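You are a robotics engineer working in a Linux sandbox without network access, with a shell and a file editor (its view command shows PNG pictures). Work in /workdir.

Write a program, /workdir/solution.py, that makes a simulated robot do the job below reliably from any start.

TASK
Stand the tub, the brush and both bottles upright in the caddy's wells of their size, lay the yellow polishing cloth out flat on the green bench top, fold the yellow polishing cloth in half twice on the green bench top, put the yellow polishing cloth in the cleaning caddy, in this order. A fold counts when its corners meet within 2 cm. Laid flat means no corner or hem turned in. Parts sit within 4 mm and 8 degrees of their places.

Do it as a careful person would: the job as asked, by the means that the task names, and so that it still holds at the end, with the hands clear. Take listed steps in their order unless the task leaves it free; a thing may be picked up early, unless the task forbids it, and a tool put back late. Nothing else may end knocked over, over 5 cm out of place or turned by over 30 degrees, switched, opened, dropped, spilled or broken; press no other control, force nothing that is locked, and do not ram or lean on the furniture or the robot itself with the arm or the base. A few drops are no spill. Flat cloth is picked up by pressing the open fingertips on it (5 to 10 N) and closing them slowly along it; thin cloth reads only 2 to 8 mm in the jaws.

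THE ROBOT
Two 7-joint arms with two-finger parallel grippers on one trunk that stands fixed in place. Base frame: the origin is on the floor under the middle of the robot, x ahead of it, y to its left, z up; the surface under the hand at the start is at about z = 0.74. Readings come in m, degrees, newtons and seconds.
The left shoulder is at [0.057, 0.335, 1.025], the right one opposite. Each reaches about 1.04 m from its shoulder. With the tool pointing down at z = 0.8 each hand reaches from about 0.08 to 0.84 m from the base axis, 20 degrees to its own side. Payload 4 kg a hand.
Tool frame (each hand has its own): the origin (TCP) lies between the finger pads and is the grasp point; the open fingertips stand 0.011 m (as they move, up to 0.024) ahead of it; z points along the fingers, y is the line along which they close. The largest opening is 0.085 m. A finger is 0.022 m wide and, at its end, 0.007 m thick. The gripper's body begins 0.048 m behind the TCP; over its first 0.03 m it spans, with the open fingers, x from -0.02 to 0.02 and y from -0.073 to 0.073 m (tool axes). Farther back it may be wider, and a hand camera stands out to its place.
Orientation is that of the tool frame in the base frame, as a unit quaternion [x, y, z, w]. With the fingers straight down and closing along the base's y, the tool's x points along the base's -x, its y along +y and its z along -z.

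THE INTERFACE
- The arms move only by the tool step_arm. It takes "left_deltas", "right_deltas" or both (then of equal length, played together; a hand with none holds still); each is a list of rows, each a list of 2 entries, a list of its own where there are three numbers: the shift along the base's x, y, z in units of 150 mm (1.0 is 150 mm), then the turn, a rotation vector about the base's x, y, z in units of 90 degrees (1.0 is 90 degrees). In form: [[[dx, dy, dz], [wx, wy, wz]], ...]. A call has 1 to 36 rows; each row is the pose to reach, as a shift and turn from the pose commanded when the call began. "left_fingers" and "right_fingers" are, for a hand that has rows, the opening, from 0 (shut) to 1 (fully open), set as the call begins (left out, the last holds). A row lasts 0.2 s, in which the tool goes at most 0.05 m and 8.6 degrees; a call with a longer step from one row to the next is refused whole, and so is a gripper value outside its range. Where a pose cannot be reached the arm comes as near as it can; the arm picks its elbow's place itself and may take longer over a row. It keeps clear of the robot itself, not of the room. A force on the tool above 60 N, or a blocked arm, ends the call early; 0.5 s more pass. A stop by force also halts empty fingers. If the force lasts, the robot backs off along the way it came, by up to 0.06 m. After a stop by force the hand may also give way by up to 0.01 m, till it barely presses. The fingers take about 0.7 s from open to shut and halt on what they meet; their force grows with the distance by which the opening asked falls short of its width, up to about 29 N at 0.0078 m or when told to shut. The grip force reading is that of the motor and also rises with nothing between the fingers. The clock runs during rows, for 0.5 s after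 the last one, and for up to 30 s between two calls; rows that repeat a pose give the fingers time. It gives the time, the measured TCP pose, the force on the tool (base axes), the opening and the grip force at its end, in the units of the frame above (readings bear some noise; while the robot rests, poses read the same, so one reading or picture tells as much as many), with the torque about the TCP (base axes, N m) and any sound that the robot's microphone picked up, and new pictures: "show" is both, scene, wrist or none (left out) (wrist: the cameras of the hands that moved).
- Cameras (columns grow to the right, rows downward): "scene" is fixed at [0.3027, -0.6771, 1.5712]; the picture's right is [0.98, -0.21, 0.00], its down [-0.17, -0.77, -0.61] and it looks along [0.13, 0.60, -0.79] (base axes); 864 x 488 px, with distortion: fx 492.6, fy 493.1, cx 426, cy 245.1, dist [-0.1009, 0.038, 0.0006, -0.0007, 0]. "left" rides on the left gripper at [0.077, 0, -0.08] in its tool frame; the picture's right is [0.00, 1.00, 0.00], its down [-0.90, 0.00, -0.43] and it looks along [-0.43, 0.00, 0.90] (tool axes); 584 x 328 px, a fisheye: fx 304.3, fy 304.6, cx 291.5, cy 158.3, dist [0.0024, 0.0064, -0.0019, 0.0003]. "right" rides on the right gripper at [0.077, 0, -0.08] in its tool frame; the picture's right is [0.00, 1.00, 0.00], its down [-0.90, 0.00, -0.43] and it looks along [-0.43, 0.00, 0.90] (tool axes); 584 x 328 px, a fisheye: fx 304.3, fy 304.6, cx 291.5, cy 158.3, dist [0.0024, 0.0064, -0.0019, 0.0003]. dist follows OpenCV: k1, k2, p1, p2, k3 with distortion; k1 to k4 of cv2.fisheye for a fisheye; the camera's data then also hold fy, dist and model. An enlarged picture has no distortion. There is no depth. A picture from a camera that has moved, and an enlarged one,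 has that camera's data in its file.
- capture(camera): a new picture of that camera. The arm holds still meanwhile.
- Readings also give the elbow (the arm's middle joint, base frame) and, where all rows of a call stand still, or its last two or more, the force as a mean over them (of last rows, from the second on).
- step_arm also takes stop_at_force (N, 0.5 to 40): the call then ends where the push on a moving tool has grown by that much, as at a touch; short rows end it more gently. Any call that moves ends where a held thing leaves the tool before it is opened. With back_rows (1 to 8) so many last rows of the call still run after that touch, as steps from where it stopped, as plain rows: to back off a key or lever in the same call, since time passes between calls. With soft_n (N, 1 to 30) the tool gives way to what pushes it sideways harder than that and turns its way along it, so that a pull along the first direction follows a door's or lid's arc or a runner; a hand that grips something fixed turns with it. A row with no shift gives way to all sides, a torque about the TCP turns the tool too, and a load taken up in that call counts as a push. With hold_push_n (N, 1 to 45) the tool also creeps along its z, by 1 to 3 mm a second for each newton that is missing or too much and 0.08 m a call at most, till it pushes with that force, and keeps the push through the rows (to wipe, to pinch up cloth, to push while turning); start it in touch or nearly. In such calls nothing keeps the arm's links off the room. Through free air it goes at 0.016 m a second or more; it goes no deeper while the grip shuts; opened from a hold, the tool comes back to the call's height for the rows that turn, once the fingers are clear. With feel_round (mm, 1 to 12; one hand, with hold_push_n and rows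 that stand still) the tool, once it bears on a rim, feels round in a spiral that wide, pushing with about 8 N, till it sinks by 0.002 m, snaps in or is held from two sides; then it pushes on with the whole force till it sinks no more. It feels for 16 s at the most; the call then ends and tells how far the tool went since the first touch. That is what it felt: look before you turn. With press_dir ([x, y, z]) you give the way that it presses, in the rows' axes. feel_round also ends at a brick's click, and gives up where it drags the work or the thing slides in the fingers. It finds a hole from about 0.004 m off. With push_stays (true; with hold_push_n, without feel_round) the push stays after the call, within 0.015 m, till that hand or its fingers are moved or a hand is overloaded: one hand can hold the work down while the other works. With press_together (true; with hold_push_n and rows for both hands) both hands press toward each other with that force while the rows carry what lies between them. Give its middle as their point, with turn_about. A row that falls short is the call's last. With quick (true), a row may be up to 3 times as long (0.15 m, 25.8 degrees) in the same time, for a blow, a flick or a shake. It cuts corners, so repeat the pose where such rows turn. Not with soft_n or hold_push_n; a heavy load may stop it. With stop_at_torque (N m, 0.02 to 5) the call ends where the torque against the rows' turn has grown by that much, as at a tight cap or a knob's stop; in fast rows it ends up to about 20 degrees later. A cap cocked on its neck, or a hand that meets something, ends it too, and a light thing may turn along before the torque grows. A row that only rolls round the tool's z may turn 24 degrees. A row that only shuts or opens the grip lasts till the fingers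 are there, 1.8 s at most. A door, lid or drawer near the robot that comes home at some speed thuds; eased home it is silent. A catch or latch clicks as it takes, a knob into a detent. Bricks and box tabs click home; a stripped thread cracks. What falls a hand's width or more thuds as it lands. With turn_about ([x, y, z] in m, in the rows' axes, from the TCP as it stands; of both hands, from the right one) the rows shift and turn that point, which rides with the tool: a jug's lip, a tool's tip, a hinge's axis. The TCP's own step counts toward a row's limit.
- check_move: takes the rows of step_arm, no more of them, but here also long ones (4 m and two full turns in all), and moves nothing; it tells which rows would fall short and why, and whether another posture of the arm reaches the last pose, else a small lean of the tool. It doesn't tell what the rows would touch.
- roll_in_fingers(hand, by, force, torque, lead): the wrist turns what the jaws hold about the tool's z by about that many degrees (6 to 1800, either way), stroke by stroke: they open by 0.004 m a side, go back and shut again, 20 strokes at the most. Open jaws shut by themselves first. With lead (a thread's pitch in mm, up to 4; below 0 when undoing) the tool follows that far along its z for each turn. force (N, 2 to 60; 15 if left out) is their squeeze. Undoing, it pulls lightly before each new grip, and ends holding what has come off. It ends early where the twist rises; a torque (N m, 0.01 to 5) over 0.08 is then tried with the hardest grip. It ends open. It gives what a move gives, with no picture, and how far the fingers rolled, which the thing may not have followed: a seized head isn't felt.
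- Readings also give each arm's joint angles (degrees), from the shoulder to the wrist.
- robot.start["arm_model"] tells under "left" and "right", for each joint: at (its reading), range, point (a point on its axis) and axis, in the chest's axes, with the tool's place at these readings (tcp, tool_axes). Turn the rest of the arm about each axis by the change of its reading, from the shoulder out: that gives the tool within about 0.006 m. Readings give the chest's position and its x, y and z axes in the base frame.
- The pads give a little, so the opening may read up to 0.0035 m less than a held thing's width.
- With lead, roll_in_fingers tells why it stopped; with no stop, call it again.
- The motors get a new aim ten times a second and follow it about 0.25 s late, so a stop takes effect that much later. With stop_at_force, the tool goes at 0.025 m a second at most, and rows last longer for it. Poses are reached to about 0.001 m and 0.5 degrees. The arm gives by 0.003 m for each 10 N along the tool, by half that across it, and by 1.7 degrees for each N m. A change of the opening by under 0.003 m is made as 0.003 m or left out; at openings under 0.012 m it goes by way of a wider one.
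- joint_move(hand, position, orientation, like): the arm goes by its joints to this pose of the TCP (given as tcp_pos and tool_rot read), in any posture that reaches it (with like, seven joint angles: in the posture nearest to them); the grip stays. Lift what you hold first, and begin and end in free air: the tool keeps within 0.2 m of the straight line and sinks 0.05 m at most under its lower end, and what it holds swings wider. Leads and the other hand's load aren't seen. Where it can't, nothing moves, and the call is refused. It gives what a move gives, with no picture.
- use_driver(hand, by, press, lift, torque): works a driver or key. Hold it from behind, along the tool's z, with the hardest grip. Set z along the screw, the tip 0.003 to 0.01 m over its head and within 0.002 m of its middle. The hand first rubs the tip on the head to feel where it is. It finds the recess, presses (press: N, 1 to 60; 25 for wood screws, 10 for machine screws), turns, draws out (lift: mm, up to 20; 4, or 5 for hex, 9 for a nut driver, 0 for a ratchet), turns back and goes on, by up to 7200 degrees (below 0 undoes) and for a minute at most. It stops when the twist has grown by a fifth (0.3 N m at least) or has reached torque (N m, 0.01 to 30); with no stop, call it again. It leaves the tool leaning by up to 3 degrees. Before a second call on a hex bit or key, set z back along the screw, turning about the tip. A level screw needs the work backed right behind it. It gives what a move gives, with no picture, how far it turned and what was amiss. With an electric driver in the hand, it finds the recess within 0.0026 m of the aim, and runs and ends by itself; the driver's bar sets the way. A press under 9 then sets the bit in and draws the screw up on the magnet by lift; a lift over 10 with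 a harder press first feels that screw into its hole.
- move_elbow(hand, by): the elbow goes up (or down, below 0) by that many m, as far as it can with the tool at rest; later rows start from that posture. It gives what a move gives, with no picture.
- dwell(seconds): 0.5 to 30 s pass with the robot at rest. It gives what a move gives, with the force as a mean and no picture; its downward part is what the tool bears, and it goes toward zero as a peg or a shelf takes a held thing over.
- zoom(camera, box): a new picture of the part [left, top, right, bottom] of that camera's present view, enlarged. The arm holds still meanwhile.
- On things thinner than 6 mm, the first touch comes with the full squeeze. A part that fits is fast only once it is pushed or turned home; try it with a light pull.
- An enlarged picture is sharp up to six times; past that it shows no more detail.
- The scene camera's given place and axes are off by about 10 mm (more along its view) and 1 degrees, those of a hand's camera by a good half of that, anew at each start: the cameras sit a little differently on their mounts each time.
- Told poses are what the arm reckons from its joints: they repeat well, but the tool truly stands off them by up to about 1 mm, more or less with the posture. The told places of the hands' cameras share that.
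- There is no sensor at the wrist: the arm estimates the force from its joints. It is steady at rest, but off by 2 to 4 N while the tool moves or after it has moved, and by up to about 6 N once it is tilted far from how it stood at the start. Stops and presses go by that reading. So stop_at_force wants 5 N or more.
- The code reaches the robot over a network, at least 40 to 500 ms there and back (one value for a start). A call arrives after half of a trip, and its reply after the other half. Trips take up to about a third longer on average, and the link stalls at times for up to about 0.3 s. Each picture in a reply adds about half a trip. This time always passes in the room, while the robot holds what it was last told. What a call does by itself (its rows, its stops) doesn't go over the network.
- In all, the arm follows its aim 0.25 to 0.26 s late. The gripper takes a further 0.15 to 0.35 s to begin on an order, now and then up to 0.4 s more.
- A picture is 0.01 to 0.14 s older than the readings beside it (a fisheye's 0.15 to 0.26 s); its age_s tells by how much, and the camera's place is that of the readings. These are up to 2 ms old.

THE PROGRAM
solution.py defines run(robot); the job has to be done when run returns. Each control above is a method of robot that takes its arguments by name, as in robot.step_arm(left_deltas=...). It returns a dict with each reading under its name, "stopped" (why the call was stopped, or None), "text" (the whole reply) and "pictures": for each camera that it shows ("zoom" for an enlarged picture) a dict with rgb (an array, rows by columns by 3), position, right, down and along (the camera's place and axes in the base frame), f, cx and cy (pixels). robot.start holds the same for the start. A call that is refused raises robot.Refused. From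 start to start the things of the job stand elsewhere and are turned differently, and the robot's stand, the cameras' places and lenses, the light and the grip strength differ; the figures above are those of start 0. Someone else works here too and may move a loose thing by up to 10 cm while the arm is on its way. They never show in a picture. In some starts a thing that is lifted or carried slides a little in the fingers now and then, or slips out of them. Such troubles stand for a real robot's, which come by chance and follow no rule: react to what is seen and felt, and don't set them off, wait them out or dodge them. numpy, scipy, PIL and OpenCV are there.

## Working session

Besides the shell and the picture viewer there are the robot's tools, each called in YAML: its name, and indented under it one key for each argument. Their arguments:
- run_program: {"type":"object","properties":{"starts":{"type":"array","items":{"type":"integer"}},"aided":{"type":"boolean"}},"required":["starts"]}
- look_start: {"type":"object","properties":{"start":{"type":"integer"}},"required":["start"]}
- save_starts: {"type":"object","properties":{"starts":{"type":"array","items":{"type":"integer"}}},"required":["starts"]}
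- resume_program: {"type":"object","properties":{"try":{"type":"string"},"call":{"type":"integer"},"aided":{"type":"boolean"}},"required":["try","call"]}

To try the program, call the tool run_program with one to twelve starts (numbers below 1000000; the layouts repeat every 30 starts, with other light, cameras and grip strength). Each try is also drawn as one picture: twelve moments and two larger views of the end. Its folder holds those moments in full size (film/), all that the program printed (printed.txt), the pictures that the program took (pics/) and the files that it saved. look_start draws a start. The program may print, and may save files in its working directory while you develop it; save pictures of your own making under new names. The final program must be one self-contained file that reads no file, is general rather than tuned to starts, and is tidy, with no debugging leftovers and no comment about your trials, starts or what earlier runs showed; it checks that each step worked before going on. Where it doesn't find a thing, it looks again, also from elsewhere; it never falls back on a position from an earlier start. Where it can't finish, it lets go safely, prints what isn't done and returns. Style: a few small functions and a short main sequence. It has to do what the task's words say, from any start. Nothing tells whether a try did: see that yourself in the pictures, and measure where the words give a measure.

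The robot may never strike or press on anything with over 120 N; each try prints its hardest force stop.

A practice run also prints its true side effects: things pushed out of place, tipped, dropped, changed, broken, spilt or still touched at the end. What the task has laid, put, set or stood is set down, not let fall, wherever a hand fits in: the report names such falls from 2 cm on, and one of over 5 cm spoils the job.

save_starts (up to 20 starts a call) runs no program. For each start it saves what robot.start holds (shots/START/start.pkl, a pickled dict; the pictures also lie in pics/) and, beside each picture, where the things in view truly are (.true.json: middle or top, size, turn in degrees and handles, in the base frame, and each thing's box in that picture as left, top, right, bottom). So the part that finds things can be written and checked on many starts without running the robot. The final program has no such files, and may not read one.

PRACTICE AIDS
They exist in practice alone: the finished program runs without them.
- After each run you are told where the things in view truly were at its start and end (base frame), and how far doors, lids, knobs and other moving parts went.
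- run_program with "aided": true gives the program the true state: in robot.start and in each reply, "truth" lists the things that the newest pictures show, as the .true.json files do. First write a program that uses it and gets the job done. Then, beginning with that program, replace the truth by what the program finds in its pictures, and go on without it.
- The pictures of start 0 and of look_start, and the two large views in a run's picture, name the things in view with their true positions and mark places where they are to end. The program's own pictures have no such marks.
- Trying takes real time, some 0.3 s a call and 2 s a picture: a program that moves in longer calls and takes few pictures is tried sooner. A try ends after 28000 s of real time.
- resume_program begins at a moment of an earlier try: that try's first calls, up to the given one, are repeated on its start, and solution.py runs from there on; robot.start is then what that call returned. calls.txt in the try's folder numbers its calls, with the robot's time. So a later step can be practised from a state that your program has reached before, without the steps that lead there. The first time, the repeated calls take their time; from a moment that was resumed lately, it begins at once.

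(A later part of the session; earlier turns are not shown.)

View /workdir/pics/v.png

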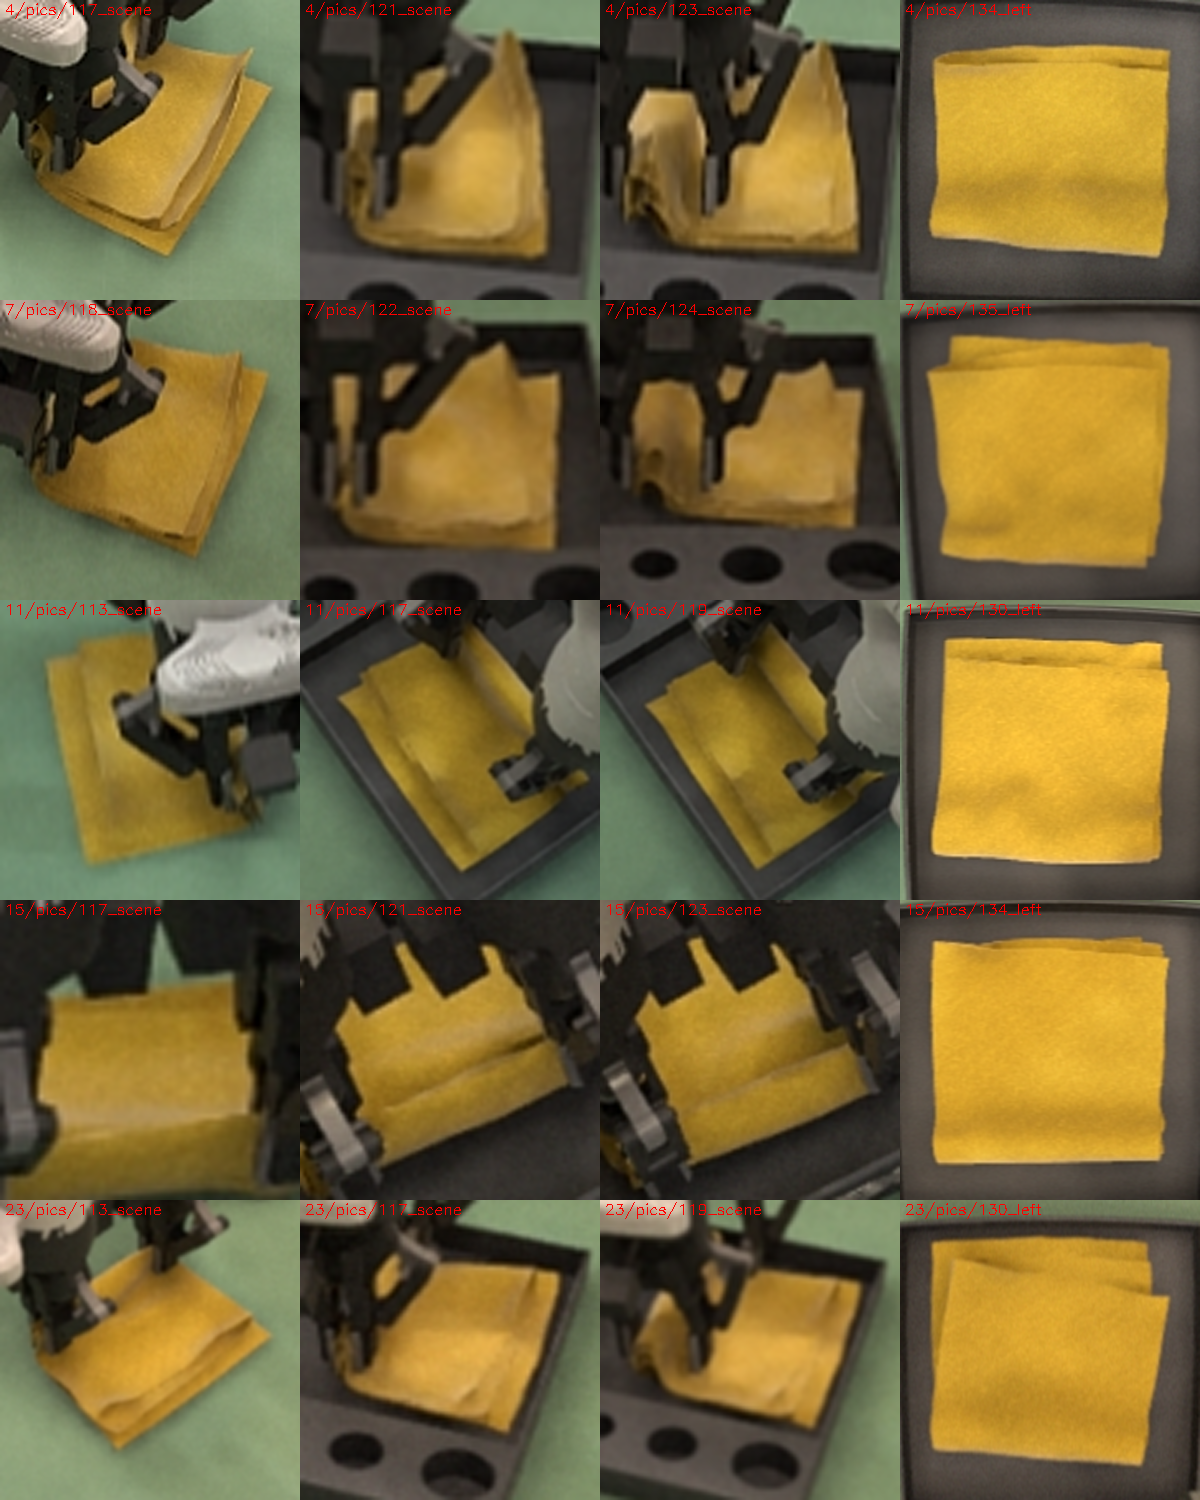

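```bash
cd /workdir; ls; ls dev src; wc -l src/*.py
```

```text
__pycache__
dev
layouts.txt
pics
runs
shots
solution.py
src
start0
dev:
base.py
base2.py
base3.py
build.sh
colstat.py
common.py
corners.py
crop.py
dbg.py
e1.py
e10.py
e11.py
e12.py
e13.py
e14.py
e15.py
e16.py
e17.py
e18.py
e19.py
e2.py
e20.py
e21.py
e22.py
e23.py
e3.py
e4.py
e5.py
e6.py
e7.py
e8.py
e9.py
grips.py
known.py
labels.py
lib.py
lib13.py
mock.py
mounts014.pkl
res.sh
sheet.py
src_027
src_028
src_029
t2.py
t3.py
t_cal.py
t_cloth.py
t_cn.py
t_exp.py
t_f2.py
t_f3.py
t_fl.py
t_g.py
t_item.py
t_mock.py
t_off.py
t_pairs.py
t_ph.py
t_q7.py
t_rad.py
top.py

src:
a_head.py
b_pic.py
c_rig.py
d_items.py
e_outline.py
f_cloth.py
z_main.py
   73 src/a_head.py
  215 src/b_pic.py
  136 src/c_rig.py
  142 src/d_items.py
   76 src/e_outline.py
  297 src/f_cloth.py
   19 src/z_main.py
  958 total
```

```bash
cd /workdir; cat dev/common.py; cat dev/e23.py; cat dev/build.sh
```

```text
def see(rig, tag, closest=.58, z=.003):
    outline = survey(rig, closest, BENCH + z); quad = fit_quad(outline)
    print("RESULT", tag, rig.robot.n, np.int32(quad.sides * 1000), np.int32(quad.flaws * 1000), rig.robot.cloth()); return outline
def m(rig, tag, u=None):
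    rig.robot.capture(camera="scene") if u is not False else None
    th = [t for t in rig.robot.truth or [] if 'own_corners' in t]
    if not th: rig.look("right")
    if not [t for t in rig.robot.truth or [] if 'own_corners' in t]: return
    print("PHASE", tag, rig.robot.n, corners_now(rig).tolist(), [rig.gap(h) for h in HANDS], [rig.reply[h + "_gripper_force"] for h in HANDS], [np.round(rig.pose[h][:3], 4).tolist() for h in HANDS])
def begin(robot):
    rig, st = quick_start(robot)
    if (st, 'left') not in MOUNTS:
        for hand in HANDS[::-1]: calibrate(rig, hand)
        print("MOUNT", {(st, h): np.round(rig.mount[h], 5).tolist() for h in HANDS})
    return rig, st
def right_grips(b, v):
    ib = azimuth(b.inward)
    for flip in (0, 180):
        xy, h, final = b.place + v[0] * unit(ib - 45) + v[1] * unit(ib + 45), ib - 135, 0
        q = grip("right", xy, h + flip, 360)
        yield 1e-5 * flip + 5e-5 * abs(q[4]), q, final + flip
def left_grips(a):
    ia = azimuth(a.inward)
    for k, side in enumerate((-45, 45)):
        for flip in (0, 180):
            q = grip("left", a.place + 0.009 * unit(ia + side) + 0.013 * unit(ia - side), ia + side + flip, 360)
            yield 4e-4 * k + 1e-6 * flip + 5e-5 * abs(q[4]), q, -90 + 90 * k + flip
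def pass1(rig, outline, v):
    rig.spreads += 1; options = []
    for pair in combinations(find_corners(outline), 2):
        a, b = sorted(pair, key=lambda corner: -corner.place @ unit(65))
        along, length = direction(a.place - b.place), norm(a.place - b.place)
        cost = a.flaw + b.flaw + 0.002 * (along[1] < 0.4) + 0.02 * length + 0.1 * (length < 0.11)
        for l, r in product(left_grips(a), right_grips(b, v)):
            if feasible(rig, {"left": l[1], "right": r[1]}): options.append((cost + l[0] + r[0], l, r))
    _, l, r = min(options, key=lambda o: o[0])
    C = corners_now(rig)
    print("RESULT   grips", rig.spot, np.round(l[1], 3).tolist(), l[2], np.round(r[1], 3).tolist(), r[2], [int(np.argmin(norm(C[:, :2] - q[:2]))) for q in (l[1], r[1])])
    pinch(rig, {"left": l[1], "right": r[1]}, 0.04, 7)
    carry(rig, [(*middle(rig), 0.9), (*rig.spot, 1.1)])
    arm = rig.pose["left"][:2] - middle(rig); half = norm(arm)
    ends = {hand: rig.spot + [0, side * max(half, .09)] for hand, side in zip(HANDS, (1, -1))}
    final = {hand: nearest(o[2], easy_heading(hand, ends[hand]), 360) for hand, o in zip(HANDS, (l, r))}
    if abs(final["left"] - rig.pose["left"][3]) > 180: final["left"] = nearest(final["left"], rig.pose["left"][3], 360)
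    if abs(final["right"] - rig.pose["right"][3]) > 180: final["right"] = nearest(final["right"], rig.pose["right"][3], 360)
    spare = np.r_[direction(arm) * max(0.1 - norm(arm), 0), 0, 0, 0, 0]
    rig.move({"left": rig.pose["left"] + spare, "right": rig.pose["right"] - spare}, step=0.01)
    half = norm(rig.pose["left"][:2] - middle(rig))
    rig.move({hand: pose(rig.spot + [0, side * half], 1.1, final[hand]) for hand, side in zip(HANDS, (1, -1))})
    rig.move({hand: pose(rig.spot + [0, side * max(half, .12)], 1.1, final[hand]) for hand, side in zip(HANDS, (1, -1))}, step=.005, stop_at_force=6)
    print("RESULT   span %.3f" % norm(rig.pose["left"][:2] - rig.pose["right"][:2]), final, [rig.gap(hand) for hand in HANDS])
    lay_out(rig, rig.spot - [0, .02], 1, 0.25)
def transfer(rig, outline, leans, tag, caddy):
    if caddy: locate_caddy(rig)
    right, left = fit_quad(outline).facing(SECOND_SPINE)[1::-1]
    along = direction(left - right); inward = -.035 * across(along)
    m(rig, tag + " before", None if caddy else False)
    pinch(rig, {"left": grip("left", left - 0.0195 * along + inward, azimuth(along)), "right": grip("right", right + 0.0195 * along + inward, azimuth(along) - 180)}, OPEN, 10, 0.009, 1e-6)
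    m(rig, tag + " pinched")
    if caddy: toward = -unit(rig.caddy.turn); end = rig.caddy.place(-0.035, 0.042); z = .97
    else: toward = unit(135); end = rig.spot - .02 * toward; z = .9
    carry(rig, [(*middle(rig), z), (*(end - 0.145 * toward), z, *(-leans[0] * toward))], azimuth(toward) - 90, step=0.03)
    m(rig, tag + " hang")
    drag(rig, end, toward, .088, 0.145, leans, 0.01 + .004 * caddy, pitch=8 * caddy, step=0.015)
    m(rig, tag + " laid")
    rig.shift(HANDS, gap=0.04, wait=2)
    m(rig, tag + " open")
    rig.shift(HANDS, [*(0.04 * toward), .004], step=0.01)
def to_strip(robot):
    rig, st = begin(robot); outline = see(rig, "heap")
    for n in range(4):
        try: pass1(rig, outline, (.026, .012)) if n == 0 else spread(rig, outline)
        except Trouble as t: print("Trying again", t); let_go(rig)
        outline = see(rig, "spread")
        if n and lies_as(outline, SIDE, SIDE, .012) and fit_quad(outline).sides.min() > .304: break
    else: raise Trouble("not flat")
    fold_once(rig, outline)
    return rig, st, see(rig, "fold1", .36, .006)
def pinch2(rig, grips, gap, push, thickness):
    """grips: contact point of the lowest fingertip edge"""
    rise = 0.013 * (gap / OPEN) ** 2.6; down = {}
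    for hand, q in grips.items():
        t = np.radians(q[4]); side = np.sign(t) * min(abs(t) / .2, 1) * .011
        down[hand] = q + np.r_[(side * np.cos(t) + rise * np.sin(t)) * unit(q[3]), thickness + side * np.sin(t) - rise * np.cos(t), 0, 0, 0]
    rig.move({hand: [q + 0.16 * UP, q + 0.02 * UP, q] for hand, q in down.items()}, gap=gap, step=0.045)
    rig.shift(grips, hold_push_n=push, wait=3)
    rig.shift(grips, hold_push_n=push, gap=0)
    rig.shift(grips, [0, 0, 0.012])
    print("RESULT   pinched", [rig.gap(hand) for hand in grips])
def carry2(rig, way, pitches, line=None, slack=0.002, **options):
    arm = rig.pose["left"][:2] - middle(rig)
    turn = 0 if line is None else nearest(line - azimuth(arm), 0, 360)
    way = [np.r_[point, np.zeros(5 - len(point)), turn * (k > 0)] for k, point in enumerate(way)]
    way[1:2] = np.linspace(way[0], way[1], int(abs(turn) // 12) + 2)[1:]
    rig.move({hand: [leaned(pose(p[:2] + side * (norm(arm) - slack / 2) * unit(azimuth(arm) + p[5]), p[2], rig.pose[hand][3] + p[5], pitch), p[3:5]) for p in way]
              for hand, side, pitch in zip(HANDS, (1, -1), pitches)}, **options)
def side(rig, xy, v):
    rig.rise()
    rig.swing("right", viewpoint("right", xy, .2, nearest(azimuth(-v), easy_heading("right", xy), 360), -42)); rig.look("right")
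def edge_pinch(rig, left, right, a, G, centre, push, thick, hold, inset=.017):
    v = direction(left - right); v = across(a) * np.sign(across(a) @ v); hem = (left + right) / 2; w = v @ (left - right) / 2 - inset; at = hem + (centre + .0015) * a
    pinch(rig, {"left": grip("left", at + w * v, azimuth(v)), "right": grip("right", at - w * v, azimuth(v) - 180)}, G, push, thick, hold)
def stroke(rig, e, a, z, floor=0):
    v = direction(rig.pose["left"][:2] - rig.pose["right"][:2]); ends = {"left": e + .06 * v, "right": e - .06 * v}; head = {h: rig.pose[h][3] for h in HANDS}
    def at(hand, d, z):
        q = grip(hand, ends[hand] + d * a, head[hand]); return q + (floor + z + .011 * abs(np.sin(np.radians(q[4])))) * UP
    rig.move({hand: [at(hand, -.065, .045)] for hand in HANDS}, gap=0, wait=2)
    rig.move({hand: [at(hand, d, h) for d, h in ((-.06, z + .002), (-.04, z), (.004, z), (.012, z + .003), (.012, .05))] for hand in HANDS}, step=.008)
def flip(rig, outline, G, h, hold, zs):
    far, S, Cn, Cf = fit_quad(outline).facing(FIRST_SPINE); a = direction(far - S); v = across(a); centre = G / 2 - .004
    m(rig, "f2 before", False)
    edge_pinch(rig, S, Cn, a, G, centre, 8, .005, hold)
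    m(rig, "f2 pinched")
    pleat = .032 + (G - .04) * 1.4; p0 = middle(rig); travel = .304 - 2 * pleat - (h - .02) * .6; R = travel / 2
    way = [(*(p0 + travel * t * a - .003 * t * v), BENCH + max(z * R, h * (t > .5))) for t, z in ((.1, .45), (.3, .75), (.6, .75), (.85, .45), (1, 0))]
    carry(rig, way[:-1], slack=0, step=.02); rig.look("right"); rig.look("left")
    carry(rig, way[-1:] * 2, slack=0, step=.02)
    m(rig, "f2 back")
    rig.shift(HANDS, gap=.06, wait=2); rig.shift(HANDS, [0, 0, .045], step=.015, wait=2); m(rig, "f2 open")
    e = p0 + (.316 - pleat) * a - .003 * v
    stroke(rig, e, a, zs); m(rig, "f2 swept")
    return e, a
def stow2(rig, outline, a, kind, G, centre, lean=0):
    C = fit_quad(outline).facing(FIRST_SPINE); locate_caddy(rig); mid = rig.caddy.place(0, .04)
    m(rig, "f2 tbefore")
    a = direction(C[0] - C[1])
    if kind == "spine": edge_pinch(rig, C[1], C[2], a, G, centre, 10, .009, 1e-6, .0195); toward = -unit(rig.caddy.turn); line = azimuth(toward) - 90; pleat = centre + G / 2 - .005
    else:
        edge_pinch(rig, C[0], C[3], -a, G, centre, 10, .008, 1e-6, .0195); pleat = G - .01
        toward = -unit(rig.caddy.turn) if kind == "flip" else unit(rig.caddy.turn + 90); line = azimuth(toward) + (-90 if kind == "flip" else 90)
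    m(rig, "f2 tpinched")
    hang = .158 - pleat; end = mid + (hang - .079) * toward + (.005 if kind == "spine" else 0) * toward; travel = hang + .04
    carry(rig, [(*middle(rig), .98), (*(end - travel * toward), .98, *(-lean * toward))], line, step=0.03)
    m(rig, "f2 thang")
    drag(rig, end, toward, hang + .004, travel, (lean, 0), .024 if kind == "flip" else .014, pitch=8 * (kind != "plain"), step=0.015)
    m(rig, "f2 tlaid")
    if kind == "flip":
        rig.shift(HANDS, gap=.06, wait=2); rig.shift(HANDS, [0, 0, .045], step=.015, wait=2); m(rig, "f2 topen")
        stroke(rig, mid + .075 * toward, toward, .009, .004)
    else:
        rig.shift(HANDS, gap=0.04, wait=2); m(rig, "f2 topen")
        rig.shift(HANDS, [*(0.04 * toward), .004 if kind == "spine" else -.001], step=0.01)
    outline = see(rig, "stow", .36, .012); m(rig, "f2 tdone", False)
    in_compartment(rig, outline)
def run(robot):
    rig, st, outline = to_strip(robot); k = [4, 5, 6, 7, 8, 9, 11, 12, 13, 15, 17, 23].index(st)
    f = ((.04, .02, .004, .008), (.04, .02, 1e-6, .007), (.046, .02, .004, .007), (.04, .02, .0055, .0065))[k % 4]
    t = (("spine", .085, .035), ("flip", .05, .021), ("plain", .066, .029), ("spine", .06, .026), ("plain", .05, .021), ("flip", .058, .025),
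         ("spine", .085, .035), ("flip", .05, .021), ("plain", .058, .025), ("spine", .06, .026), ("flip", .044, .018), ("spine", .075, .033))[k]
    print("RESULT variant", f, t)
    e, a = flip(rig, outline, *f)
    outline = see(rig, "fold2", .36, .008); m(rig, "f2 done", False)
    stow2(rig, outline, a, *t)
#!/bin/bash
# build.sh [main file] : debug build ; build.sh final
cd /workdir
if [ "$1" = final ]; then cat src/[a-z]_*.py | grep -v '# *DEV$' > solution.py; else cat src/[a-z]_*.py $1 dev/dbg.py > solution.py; fi
python3 -m py_compile solution.py
```

```bash
cd /workdir; cat src/a_head.py src/b_pic.py src/c_rig.py
```

```text
"""Stow four items in the caddy's wells, then spread, fold and stow the polishing cloth."""
from contextlib import suppress
from functools import cached_property
from itertools import combinations, product
from typing import NamedTuple

import cv2
import numpy as np
from scipy.ndimage import gaussian_filter1d, minimum_filter1d
from scipy.optimize import least_squares
from scipy.spatial.transform import Rotation


class Item(NamedTuple):
    name: str
    radius: float
    height: float
    body: float         # height of the coloured part
    well: float         # place of its well along the caddy's row


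TUB = Item("tub", 0.0216, 0.072, 0.072, 0.0755)
SPRAY = Item("spray bottle", 0.0162, 0.096, 0.072, 0.0115)
BRUSH = Item("brush", 0.0121, 0.073, 0.042, -0.0425)
DROPPER = Item("dropper bottle", 0.0097, 0.070, 0.046, -0.0885)
ITEMS = (TUB, DROPPER, BRUSH, SPRAY)  # the tallest goes last, so that it is in no one's way

BENCH = 0.74                    # height of the bench top
FLOOR = BENCH + 0.004           # floor of the tray, the wells and the compartment
RIM = BENCH + 0.028             # top of the caddy
CADDY = np.array([0.216, 0.292])  # along and across the row of wells
PLAY = 0.0011                   # by which a well's radius exceeds its item's
SIDE = 0.31                     # of the square cloth
COLOURS = {"bench": (143, 165, 125), "grey": (105, 98, 90), "wood": (150, 115, 85), "cloth": (215, 165, 55),
           TUB.name: (78, 115, 80), SPRAY.name: (70, 92, 115), BRUSH.name: (142, 66, 54), DROPPER.name: (180, 106, 46)}

HANDS = ("left", "right")
OTHER = {"left": "right", "right": "left"}
SHOULDER = {"left": np.array([0.057, 0.335, 1.025]), "right": np.array([0.057, -0.335, 1.025])}
OPEN = 0.085                    # largest opening of the jaws
TIP = 0.024                     # from the TCP to the shut fingertips


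class Trouble(Exception):
    """A step did not work."""


# ---------------------------------------------------------------- plane geometry

def unit(degrees):
    return np.array([np.cos(np.radians(degrees)), np.sin(np.radians(degrees))])


def azimuth(v):
    return np.degrees(np.arctan2(v[1], v[0]))


def norm(v):
    return np.linalg.norm(v, axis=-1)


def direction(v):
    return v / norm(v)


def across(v):
    return np.array([-v[1], v[0]])


def nearest(angle, to, period=180):
    return (angle - to + period / 2) % period - period / 2 + to


# ---------------------------------------------------------------- pictures

class Picture:
    """A hand camera's picture, colour-balanced on the bench, with its mount's error taken out."""

    def __init__(self, raw, mount=np.zeros(6), gap=OPEN):
        self.raw = raw
        told = np.array([raw["right"], raw["down"], raw["along"]]).T
        self.position = raw["position"] + told @ mount[:3]
        self.axes = told @ Rotation.from_rotvec(mount[3:]).as_matrix()
        self.matrix = np.array([[raw["f"], 0, raw["cx"]], [0, raw["fy"], raw["cy"]], [0, 0, 1]])
        self.dist = np.array(raw["dist"], float)
        self.gap = gap

    @cached_property
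    def rgb(self):
        rgb = cv2.GaussianBlur(self.raw["rgb"], (0, 0), 0.7)
        hsv = cv2.cvtColor(rgb, cv2.COLOR_RGB2HSV)
        bench = cv2.inRange(hsv, (33, 30, 90), (68, 90, 255)) > 0
        gain = COLOURS["bench"] / np.median(rgb[bench], axis=0) if bench.sum() > 2000 else 1
        return (rgb * gain).astype(np.float32)

    @cached_property
    def labels(self):
        tints = np.diff(np.log(self.rgb + 8))[:, :, None] - np.diff(np.log(np.array(list(COLOURS.values())) + 8))
        return norm(tints).argmin(axis=2)

    def mask(self, colour):
        """1 where that is the nearest of the known colours."""
        return (self.labels == list(COLOURS).index(colour)) * self.clear

    @cached_property
    def clear(self):
        """1 where the fingers hide nothing."""
        rows, columns = np.indices(self.rgb.shape[:2])
        beyond_pad = np.abs(columns - self.raw["cx"]) - 1200 * self.gap
        finger = (rows > 198) & (beyond_pad > -14) & (beyond_pad < 38 + 1.2 * np.maximum(rows - 228, 0))
        return np.float32(~finger & ((rows < 272) | (beyond_pad < -14)))

    @cached_property
    def over_bench(self):
        """1 within the bench top's outline."""
        bench = cv2.findNonZero(cv2.erode(self.mask("bench"), np.ones((9, 9))))
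        inside = np.zeros_like(self.clear)
        if bench is not None:
            cv2.fillConvexPoly(inside, cv2.convexHull(bench), 1)
        return cv2.dilate(inside, np.ones((31, 31)))

    def pixel(self, points):
        q = (points - self.position) @ self.axes
        off = norm(q[..., :2]) + 1e-12
        angle = np.arctan2(off, q[..., 2])
        bent = angle * (1 + sum(k * angle ** (2 * n + 2) for n, k in enumerate(self.dist)))
        return q[..., :2] * (bent / off)[..., None] * np.diag(self.matrix)[:2] + self.matrix[:2, 2]

    def ray(self, pixels):
        pixels = np.asarray(pixels, float)
        flat = cv2.fisheye.undistortPoints(pixels.reshape(-1, 1, 2), self.matrix, self.dist)[:, 0]
        return (np.c_[flat, np.ones(len(flat))] @ self.axes.T).reshape(*pixels.shape[:-1], 3)

    def on_level(self, pixels, z):
        ray = self.ray(pixels)
        return self.position[:2] + ray[..., :2] * (z - self.position[2]) / ray[..., 2:]

    def sample(self, image, xy, z):
        """The image's values at a 2-D array of points on the level z."""
        uv = self.pixel(np.dstack([xy, np.full(xy.shape[:2], z)])).astype(np.float32)
        return cv2.remap(image, uv[..., 0], uv[..., 1], cv2.INTER_LINEAR)


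def grid(centre, half, step):
    """Points of a square patch: rows run along x, columns along y."""
    ticks = np.arange(-round(half / step), round(half / step) + 1) * step
    return np.dstack(np.meshgrid(ticks, ticks, indexing="ij")) + centre


def peak(scores):
    return np.unravel_index(np.argmax(scores), scores.shape)


class Caddy(NamedTuple):
    centre: np.ndarray
    turn: float                 # azimuth of the row of wells, which lies to the right

    def place(self, along, left):
        return self.centre + along * unit(self.turn) + left * unit(self.turn + 90)

    def well(self, item):
        return self.place(item.well, -0.11)


def find_caddy(picture, facing=0):
    """The dark rectangle of the caddy's size, turned about that way, or None."""
    points = grid(np.array([0.5, 0.1]), 0.5, 0.004)
    dark = picture.sample(picture.mask("grey") * (picture.rgb[..., 1] < 140), points, RIM)
    bench = picture.sample(picture.mask("bench"), points, RIM)
    best = (0.7, None)
    for turn in np.arange(-90, 90, 2.0):
        local = np.abs(grid(0, 0.21, 0.004) @ np.array([unit(turn), unit(turn + 90)]).T)
        outside = (local - CADDY / 2).max(axis=2)
        body, border = np.float32(outside < 0), np.float32((outside > 0) & (outside < 0.02))
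        scores = cv2.filter2D(dark - bench, -1, body / body.sum())
        scores += cv2.filter2D(bench - dark, -1, border / border.sum()) / 2
        if scores.max() > best[0]:
            best = (scores.max(), Caddy(points[peak(scores)], nearest(turn, facing)))
    return best[1]


def find_well(picture, radius, near, reach):
    """Centre of the dark disc of this radius within reach of a point, and how clear it is."""
    shade = np.log(picture.rgb.mean(axis=2) + 10)
    spokes = np.array([unit(a) for a in range(0, 360, 10)])

    def at(image, centres, radii):
        points = centres[:, None, None] + spokes[:, None] * radii[:, None]
        return picture.sample(image, points.reshape(len(centres), -1, 2), RIM).reshape(points.shape[:3])

    centres = grid(near, reach, 0.001).reshape(-1, 2)
    ring = radius + np.array([-0.0012, 0.0015])
    step = np.diff(at(shade, centres, ring))[..., 0] * (at(picture.clear, centres, ring).min(axis=2) > 0.99)
    scores = np.clip(step, -0.15, 0.15).mean(axis=1) / 0.15
    centre = centres[np.argmax(scores)]

    radii = radius + np.arange(-0.003, 0.003, 0.0002)
    slope = np.diff(at(np.exp(shade), centre[None], radii)[0])
    edge = np.clip(slope - slope.max(axis=1, keepdims=True) / 2, 0, None) + 1e-9
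    rim = centre + spokes * (edge @ (radii[1:] - 0.0001) / edge.sum(axis=1))[:, None]
    weight = np.clip(step[np.argmax(scores)] / 0.15, 0, 1)
    fit = least_squares(lambda p: weight * (norm(rim - p[:2]) - p[2]), [*centre, radius], loss="cauchy", f_scale=0.0004)
    return fit.x[:2], scores.max()


def find_empty_caddy(picture):
    """The caddy, turned so that its four empty wells are where they belong, or None."""
    found = find_caddy(picture)
    for caddy in (found, found._replace(turn=found.turn + 180)) if found else ():
        if all(find_well(picture, item.radius + PLAY, caddy.well(item), 0.018)[1] > 0.6 for item in ITEMS):
            return caddy


def fit_mount(sightings):
    """The camera mount's error that agrees best with (picture, item, pixel) sightings of wells, and the misfit."""
    def misfit(p):
        wells = dict(zip(ITEMS, p[6:].reshape(-1, 2)))
        errors = [Picture(raw, p[:6]).pixel(np.r_[wells[item], RIM]) - pixel for raw, item, pixel in sightings]
        return np.r_[np.ravel(errors) / 0.3, p[:3] / 0.005, p[3:6] / 0.01]

    guess = {item: Picture(raw).on_level(pixel, RIM) for raw, item, pixel in sightings}
    fit = least_squares(misfit, np.r_[np.zeros(6), np.ravel([guess[item] for item in ITEMS])], loss="soft_l1", x_scale=0.01)
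    return fit.x[:6], 0.3 * np.abs(fit.fun[:-6]).max()


def largest_blob(mask):
    count, labels, stats, _ = cv2.connectedComponentsWithStats(mask.astype(np.uint8))
    return labels == (1 + np.argmax(stats[1:, cv2.CC_STAT_AREA]) if count > 1 else -1)


def silhouette(picture, item, foot, axis=(0, 0, 1), sunk=0):
    """Mask of the item's coloured part, were its foot there, its axis that way and so much of it hidden."""
    turn = Rotation.align_vectors([axis], [(0, 0, 1)])[0]
    rims = [(*(item.radius * unit(a)), z) for a in range(0, 360, 20) for z in (sunk, item.body)]
    hull = cv2.convexHull(np.int32(picture.pixel(foot + turn.apply(rims)) * 16))
    return cv2.fillConvexPoly(np.zeros(picture.clear.shape, np.uint8), hull, 1, shift=4) > 0


def item_mask(picture, item):
    mask = picture.mask(item.name) * picture.over_bench
    cloth = largest_blob(picture.mask("cloth"))
    if cloth.sum() > 300:
        mask *= cv2.morphologyEx(np.uint8(cloth), cv2.MORPH_CLOSE, np.ones((15, 15))) == 0
    return largest_blob(cv2.morphologyEx(mask, cv2.MORPH_OPEN, np.ones((3, 3))))


def spot_item(picture, item):
    """Rough place of the item, or None."""
    rows, columns = np.nonzero(item_mask(picture, item))
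    if len(rows) > 25:
        xy = picture.on_level([columns.mean(), rows.mean()], FLOOR + item.body / 2)
        expected = (2 * item.radius * picture.raw["f"] / norm(picture.position - np.r_[xy, FLOOR])) ** 2
        return xy if len(rows) > 0.25 * expected else None


def sight_item(picture, item, near, low=FLOOR + 0.008):
    """The vertical plane through the camera and a standing item's axis, as (normal, offset)."""
    normal = across(direction(near - picture.position[:2]))
    offsets = np.arange(-0.04, 0.04, 0.0001)
    line = (near + offsets[:, None] * normal)[None]
    profile = np.mean([picture.sample(picture.rgb, line, z)[0] for z in low + np.arange(0, 0.025, 0.002)], axis=0)
    chroma = np.log(profile + 20)
    chroma -= 0.7 * chroma.mean(axis=1, keepdims=True)
    edge = norm(np.gradient(cv2.GaussianBlur(chroma, (1, 0), 0, sigmaY=5), axis=0))
    half = round(item.radius / 0.0001)
    pairs = np.sqrt(edge[:-2 * half] * edge[2 * half:]) * (np.abs(offsets[half:-half]) < 0.008)
    middle = np.argmax(pairs) + half
    flanks = [at - 10 + np.argmax(edge[at - 10:at + 11]) for at in (middle - half, middle + half)]
    return normal, normal @ near + offsets[flanks].mean()


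def overlap(picture, item, foot, axis=(0, 0, 1)):
    seen, model = item_mask(picture, item), silhouette(picture, item, foot, axis)
    return (seen & model).sum() / max((seen | model).sum(), 1)


def stands_in_well(picture, item, caddy):
    expected = silhouette(picture, item, np.r_[caddy.well(item), FLOOR], sunk=RIM - FLOOR)
    print("RESULT   in well", item.name, "%.2f" % (picture.mask(item.name)[expected].sum() / expected.sum()))  # DEV
    return picture.mask(item.name)[expected].sum() > 0.25 * expected.sum()


def measure_slide(picture, item, foot):
    """How far below that place the foot of the held item is, from the end that shows beyond the fingertips."""
    votes = 2 * picture.mask(item.name)[:195] - 1
    return max(np.arange(-0.004, 0.045, 0.001), key=lambda slide: votes[silhouette(picture, item, foot - [0, 0, slide])[:195]].sum())


# ---------------------------------------------------------------- arms
# A pose is [x, y, z, heading, pitch, roll] of the shut fingertips, in m and degrees. The heading is
# the azimuth of the camera's side; pitch leans the fingers toward it, roll to the left of it.

UP = np.array([0, 0, 1.0, 0, 0, 0])
DOWN = Rotation.from_euler("x", np.pi)
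ELBOW_OUT = [-15, 35, -40, 90, 25, 70, 0]
PARK = {"left": np.array([0.45, 0.5, 1.02, 0, 0, 0]), "right": np.array([0.45, -0.5, 1.02, 0, 0, 0])}


def pose(xy, z, heading=0.0, pitch=0.0, roll=0.0):
    return np.array([*xy, z, heading, pitch, roll], float)


def rotation(q):
    return Rotation.from_euler("ZXY", [q[3], q[5], -q[4]], degrees=True) * DOWN


def tcp(q):
    return q[:3] - rotation(q).apply([0, 0, TIP])


def leaned(q, lean):
    """The pose with its fingers leaned further by a horizontal vector, in degrees."""
    return q + [0, 0, 0, 0, np.dot(lean, unit(q[3])), np.dot(lean, unit(q[3] + 90))]


def in_reach(hand, q):
    wrist = q[:3] - rotation(q).apply([0, 0, 0.3335])
    return 0.27 <= norm(wrist - SHOULDER[hand]) <= 0.708


def easy_heading(hand, xy):
    """The heading at which the wrist's last joint is in the middle of its range."""
    return azimuth(xy - SHOULDER[hand][:2]) + (-25 if hand == "left" else 25)


LEANS = sorted(np.arange(-45, 45.1, 0.5), key=abs)


def reachable(hand, q, level=False):
    """The pose, leaned as little as the arm needs; with level, both fingertips stay equally high."""
    along = unit(q[3]) if level else direction(q[:2] - SHOULDER[hand][:2])
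    return next((t for t in (leaned(q, a * along) for a in LEANS) if in_reach(hand, t)), q)


def viewpoint(hand, xy, distance, heading=0.0, pitch=17.5):
    """A pose from which the hand's camera sees a place on the bench, clear of the fingers."""
    for lean in LEANS:
        q = leaned(pose((0, 0), 0, heading, pitch), lean * direction(xy - SHOULDER[hand][:2]))
        q[:3] = np.r_[xy, BENCH] - rotation(q).apply(distance * np.array([-0.3, 0, 0.954]) + [0.077, 0, -0.08 - TIP])
        if in_reach(hand, q):
            break
    return q


class Rig:
    """The robot, moved through poses, and what it knows of the bench."""

    def __init__(self, robot):
        self.robot = robot
        self.pose = {hand: np.zeros(6) for hand in HANDS}
        self.mount = {hand: np.zeros(6) for hand in HANDS}
        self.picture = self.caddy = None
        self.spot = np.array([0.49, -0.2])  # middle of the free place for the cloth
        self.spreads = 0
        self.note(robot.start)

    def note(self, reply):
        self.reply = reply
        for hand in HANDS:
            turn = Rotation.from_quat(reply[hand + "_tool_rot"])
            heading, roll, pitch = (turn * DOWN).as_euler("ZXY", degrees=True)
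            tip = reply[hand + "_tcp_pos"] + turn.apply([0, 0, TIP])
            self.pose[hand] = np.array([*tip, nearest(heading, self.pose[hand][3], 360), -pitch, roll])

    def gap(self, hand):
        return self.reply[hand + "_finger_gap"]

    def pace(self, ways, step):
        """Evenly paced poses along each hand's way, as many for each hand."""
        ways = {hand: np.vstack([self.pose[hand], way]) for hand, way in ways.items()}
        legs = np.diff(list(ways.values()), axis=1)
        counts = np.ceil(np.maximum(norm(legs[..., :3]) / step, norm(legs[..., 3:]) / 5.5).max(axis=0) + 1e-6)
        return {hand: [q for a, b, n in zip(way, way[1:], counts) for q in np.linspace(a, b, int(n) + 1)[1:]] for hand, way in ways.items()}

    def move(self, ways, gap=None, step=0.04, wait=0, **options):
        """Take hands through their poses together. Tells whether a move with stop_at_force met something."""
        ways = {hand: [q if np.array_equal(q, self.pose[hand]) else reachable(hand, q) for q in way] for hand, way in self.pace(ways, step).items()}
        rows = {hand: way + way[-1:] * wait for hand, way in self.pace(ways, 0.046).items()}
        for first in range(0, len(next(iter(rows.values()))), 36):
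            for hand, way in rows.items():
                start, part = self.pose[hand], way[first:first + 36]
                turns = [(rotation(q) * rotation(start).inv()).as_rotvec() / (np.pi / 2) for q in part]
                options[hand + "_deltas"] = [[list((tcp(q) - tcp(start)) / 0.15), list(w)] for q, w in zip(part, turns)]
                if gap is not None:
                    options[hand + "_fingers"] = min(gap / OPEN, 1.0)
                self.pose[hand] = part[-1]
            self.note(self.robot.step_arm(**options))
            if self.reply["stopped"] and "stop_at_force" in options:
                return True
            if self.reply["stopped"] or "out of reach" in self.reply["text"]:
                raise Trouble(self.reply["stopped"] or "a pose was out of reach")
        return False

    def shift(self, hands, by=(0, 0, 0), **options):
        return self.move({hand: self.pose[hand] + [*by, 0, 0, 0] for hand in hands}, **options)

    def rise(self, hands=HANDS, z=0.93):
        low = [hand for hand in hands if self.pose[hand][2] < z - 0.005]
        if low:
            self.move({hand: self.pose[hand] + (z - self.pose[hand][2]) * UP for hand in low})

    def swing(self, hand, q):
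        """Go to a pose in free air by the joints, which unwinds the arm's posture."""
        self.rise([hand])
        try:
            reply = self.robot.joint_move(hand=hand, position=list(tcp(q)), orientation=list(rotation(q).as_quat()), like=ELBOW_OUT)
        except self.robot.Refused:
            return self.move({hand: q})
        self.pose[hand] = q
        self.note(reply)

    def park(self, hand):
        if norm(self.pose[hand][:3] - PARK[hand][:3]) > 0.02:
            self.swing(hand, PARK[hand])

    def look(self, hand, q=None, wait=1, **options):
        """The picture of the hand's camera, from that pose if one is given."""
        if q is not None:
            with suppress(Trouble):
                self.move({hand: q}, wait=wait, **options)
        self.picture = Picture(self.robot.capture(camera=hand)["pictures"][hand], self.mount[hand], self.gap(hand))
        return self.picture
```

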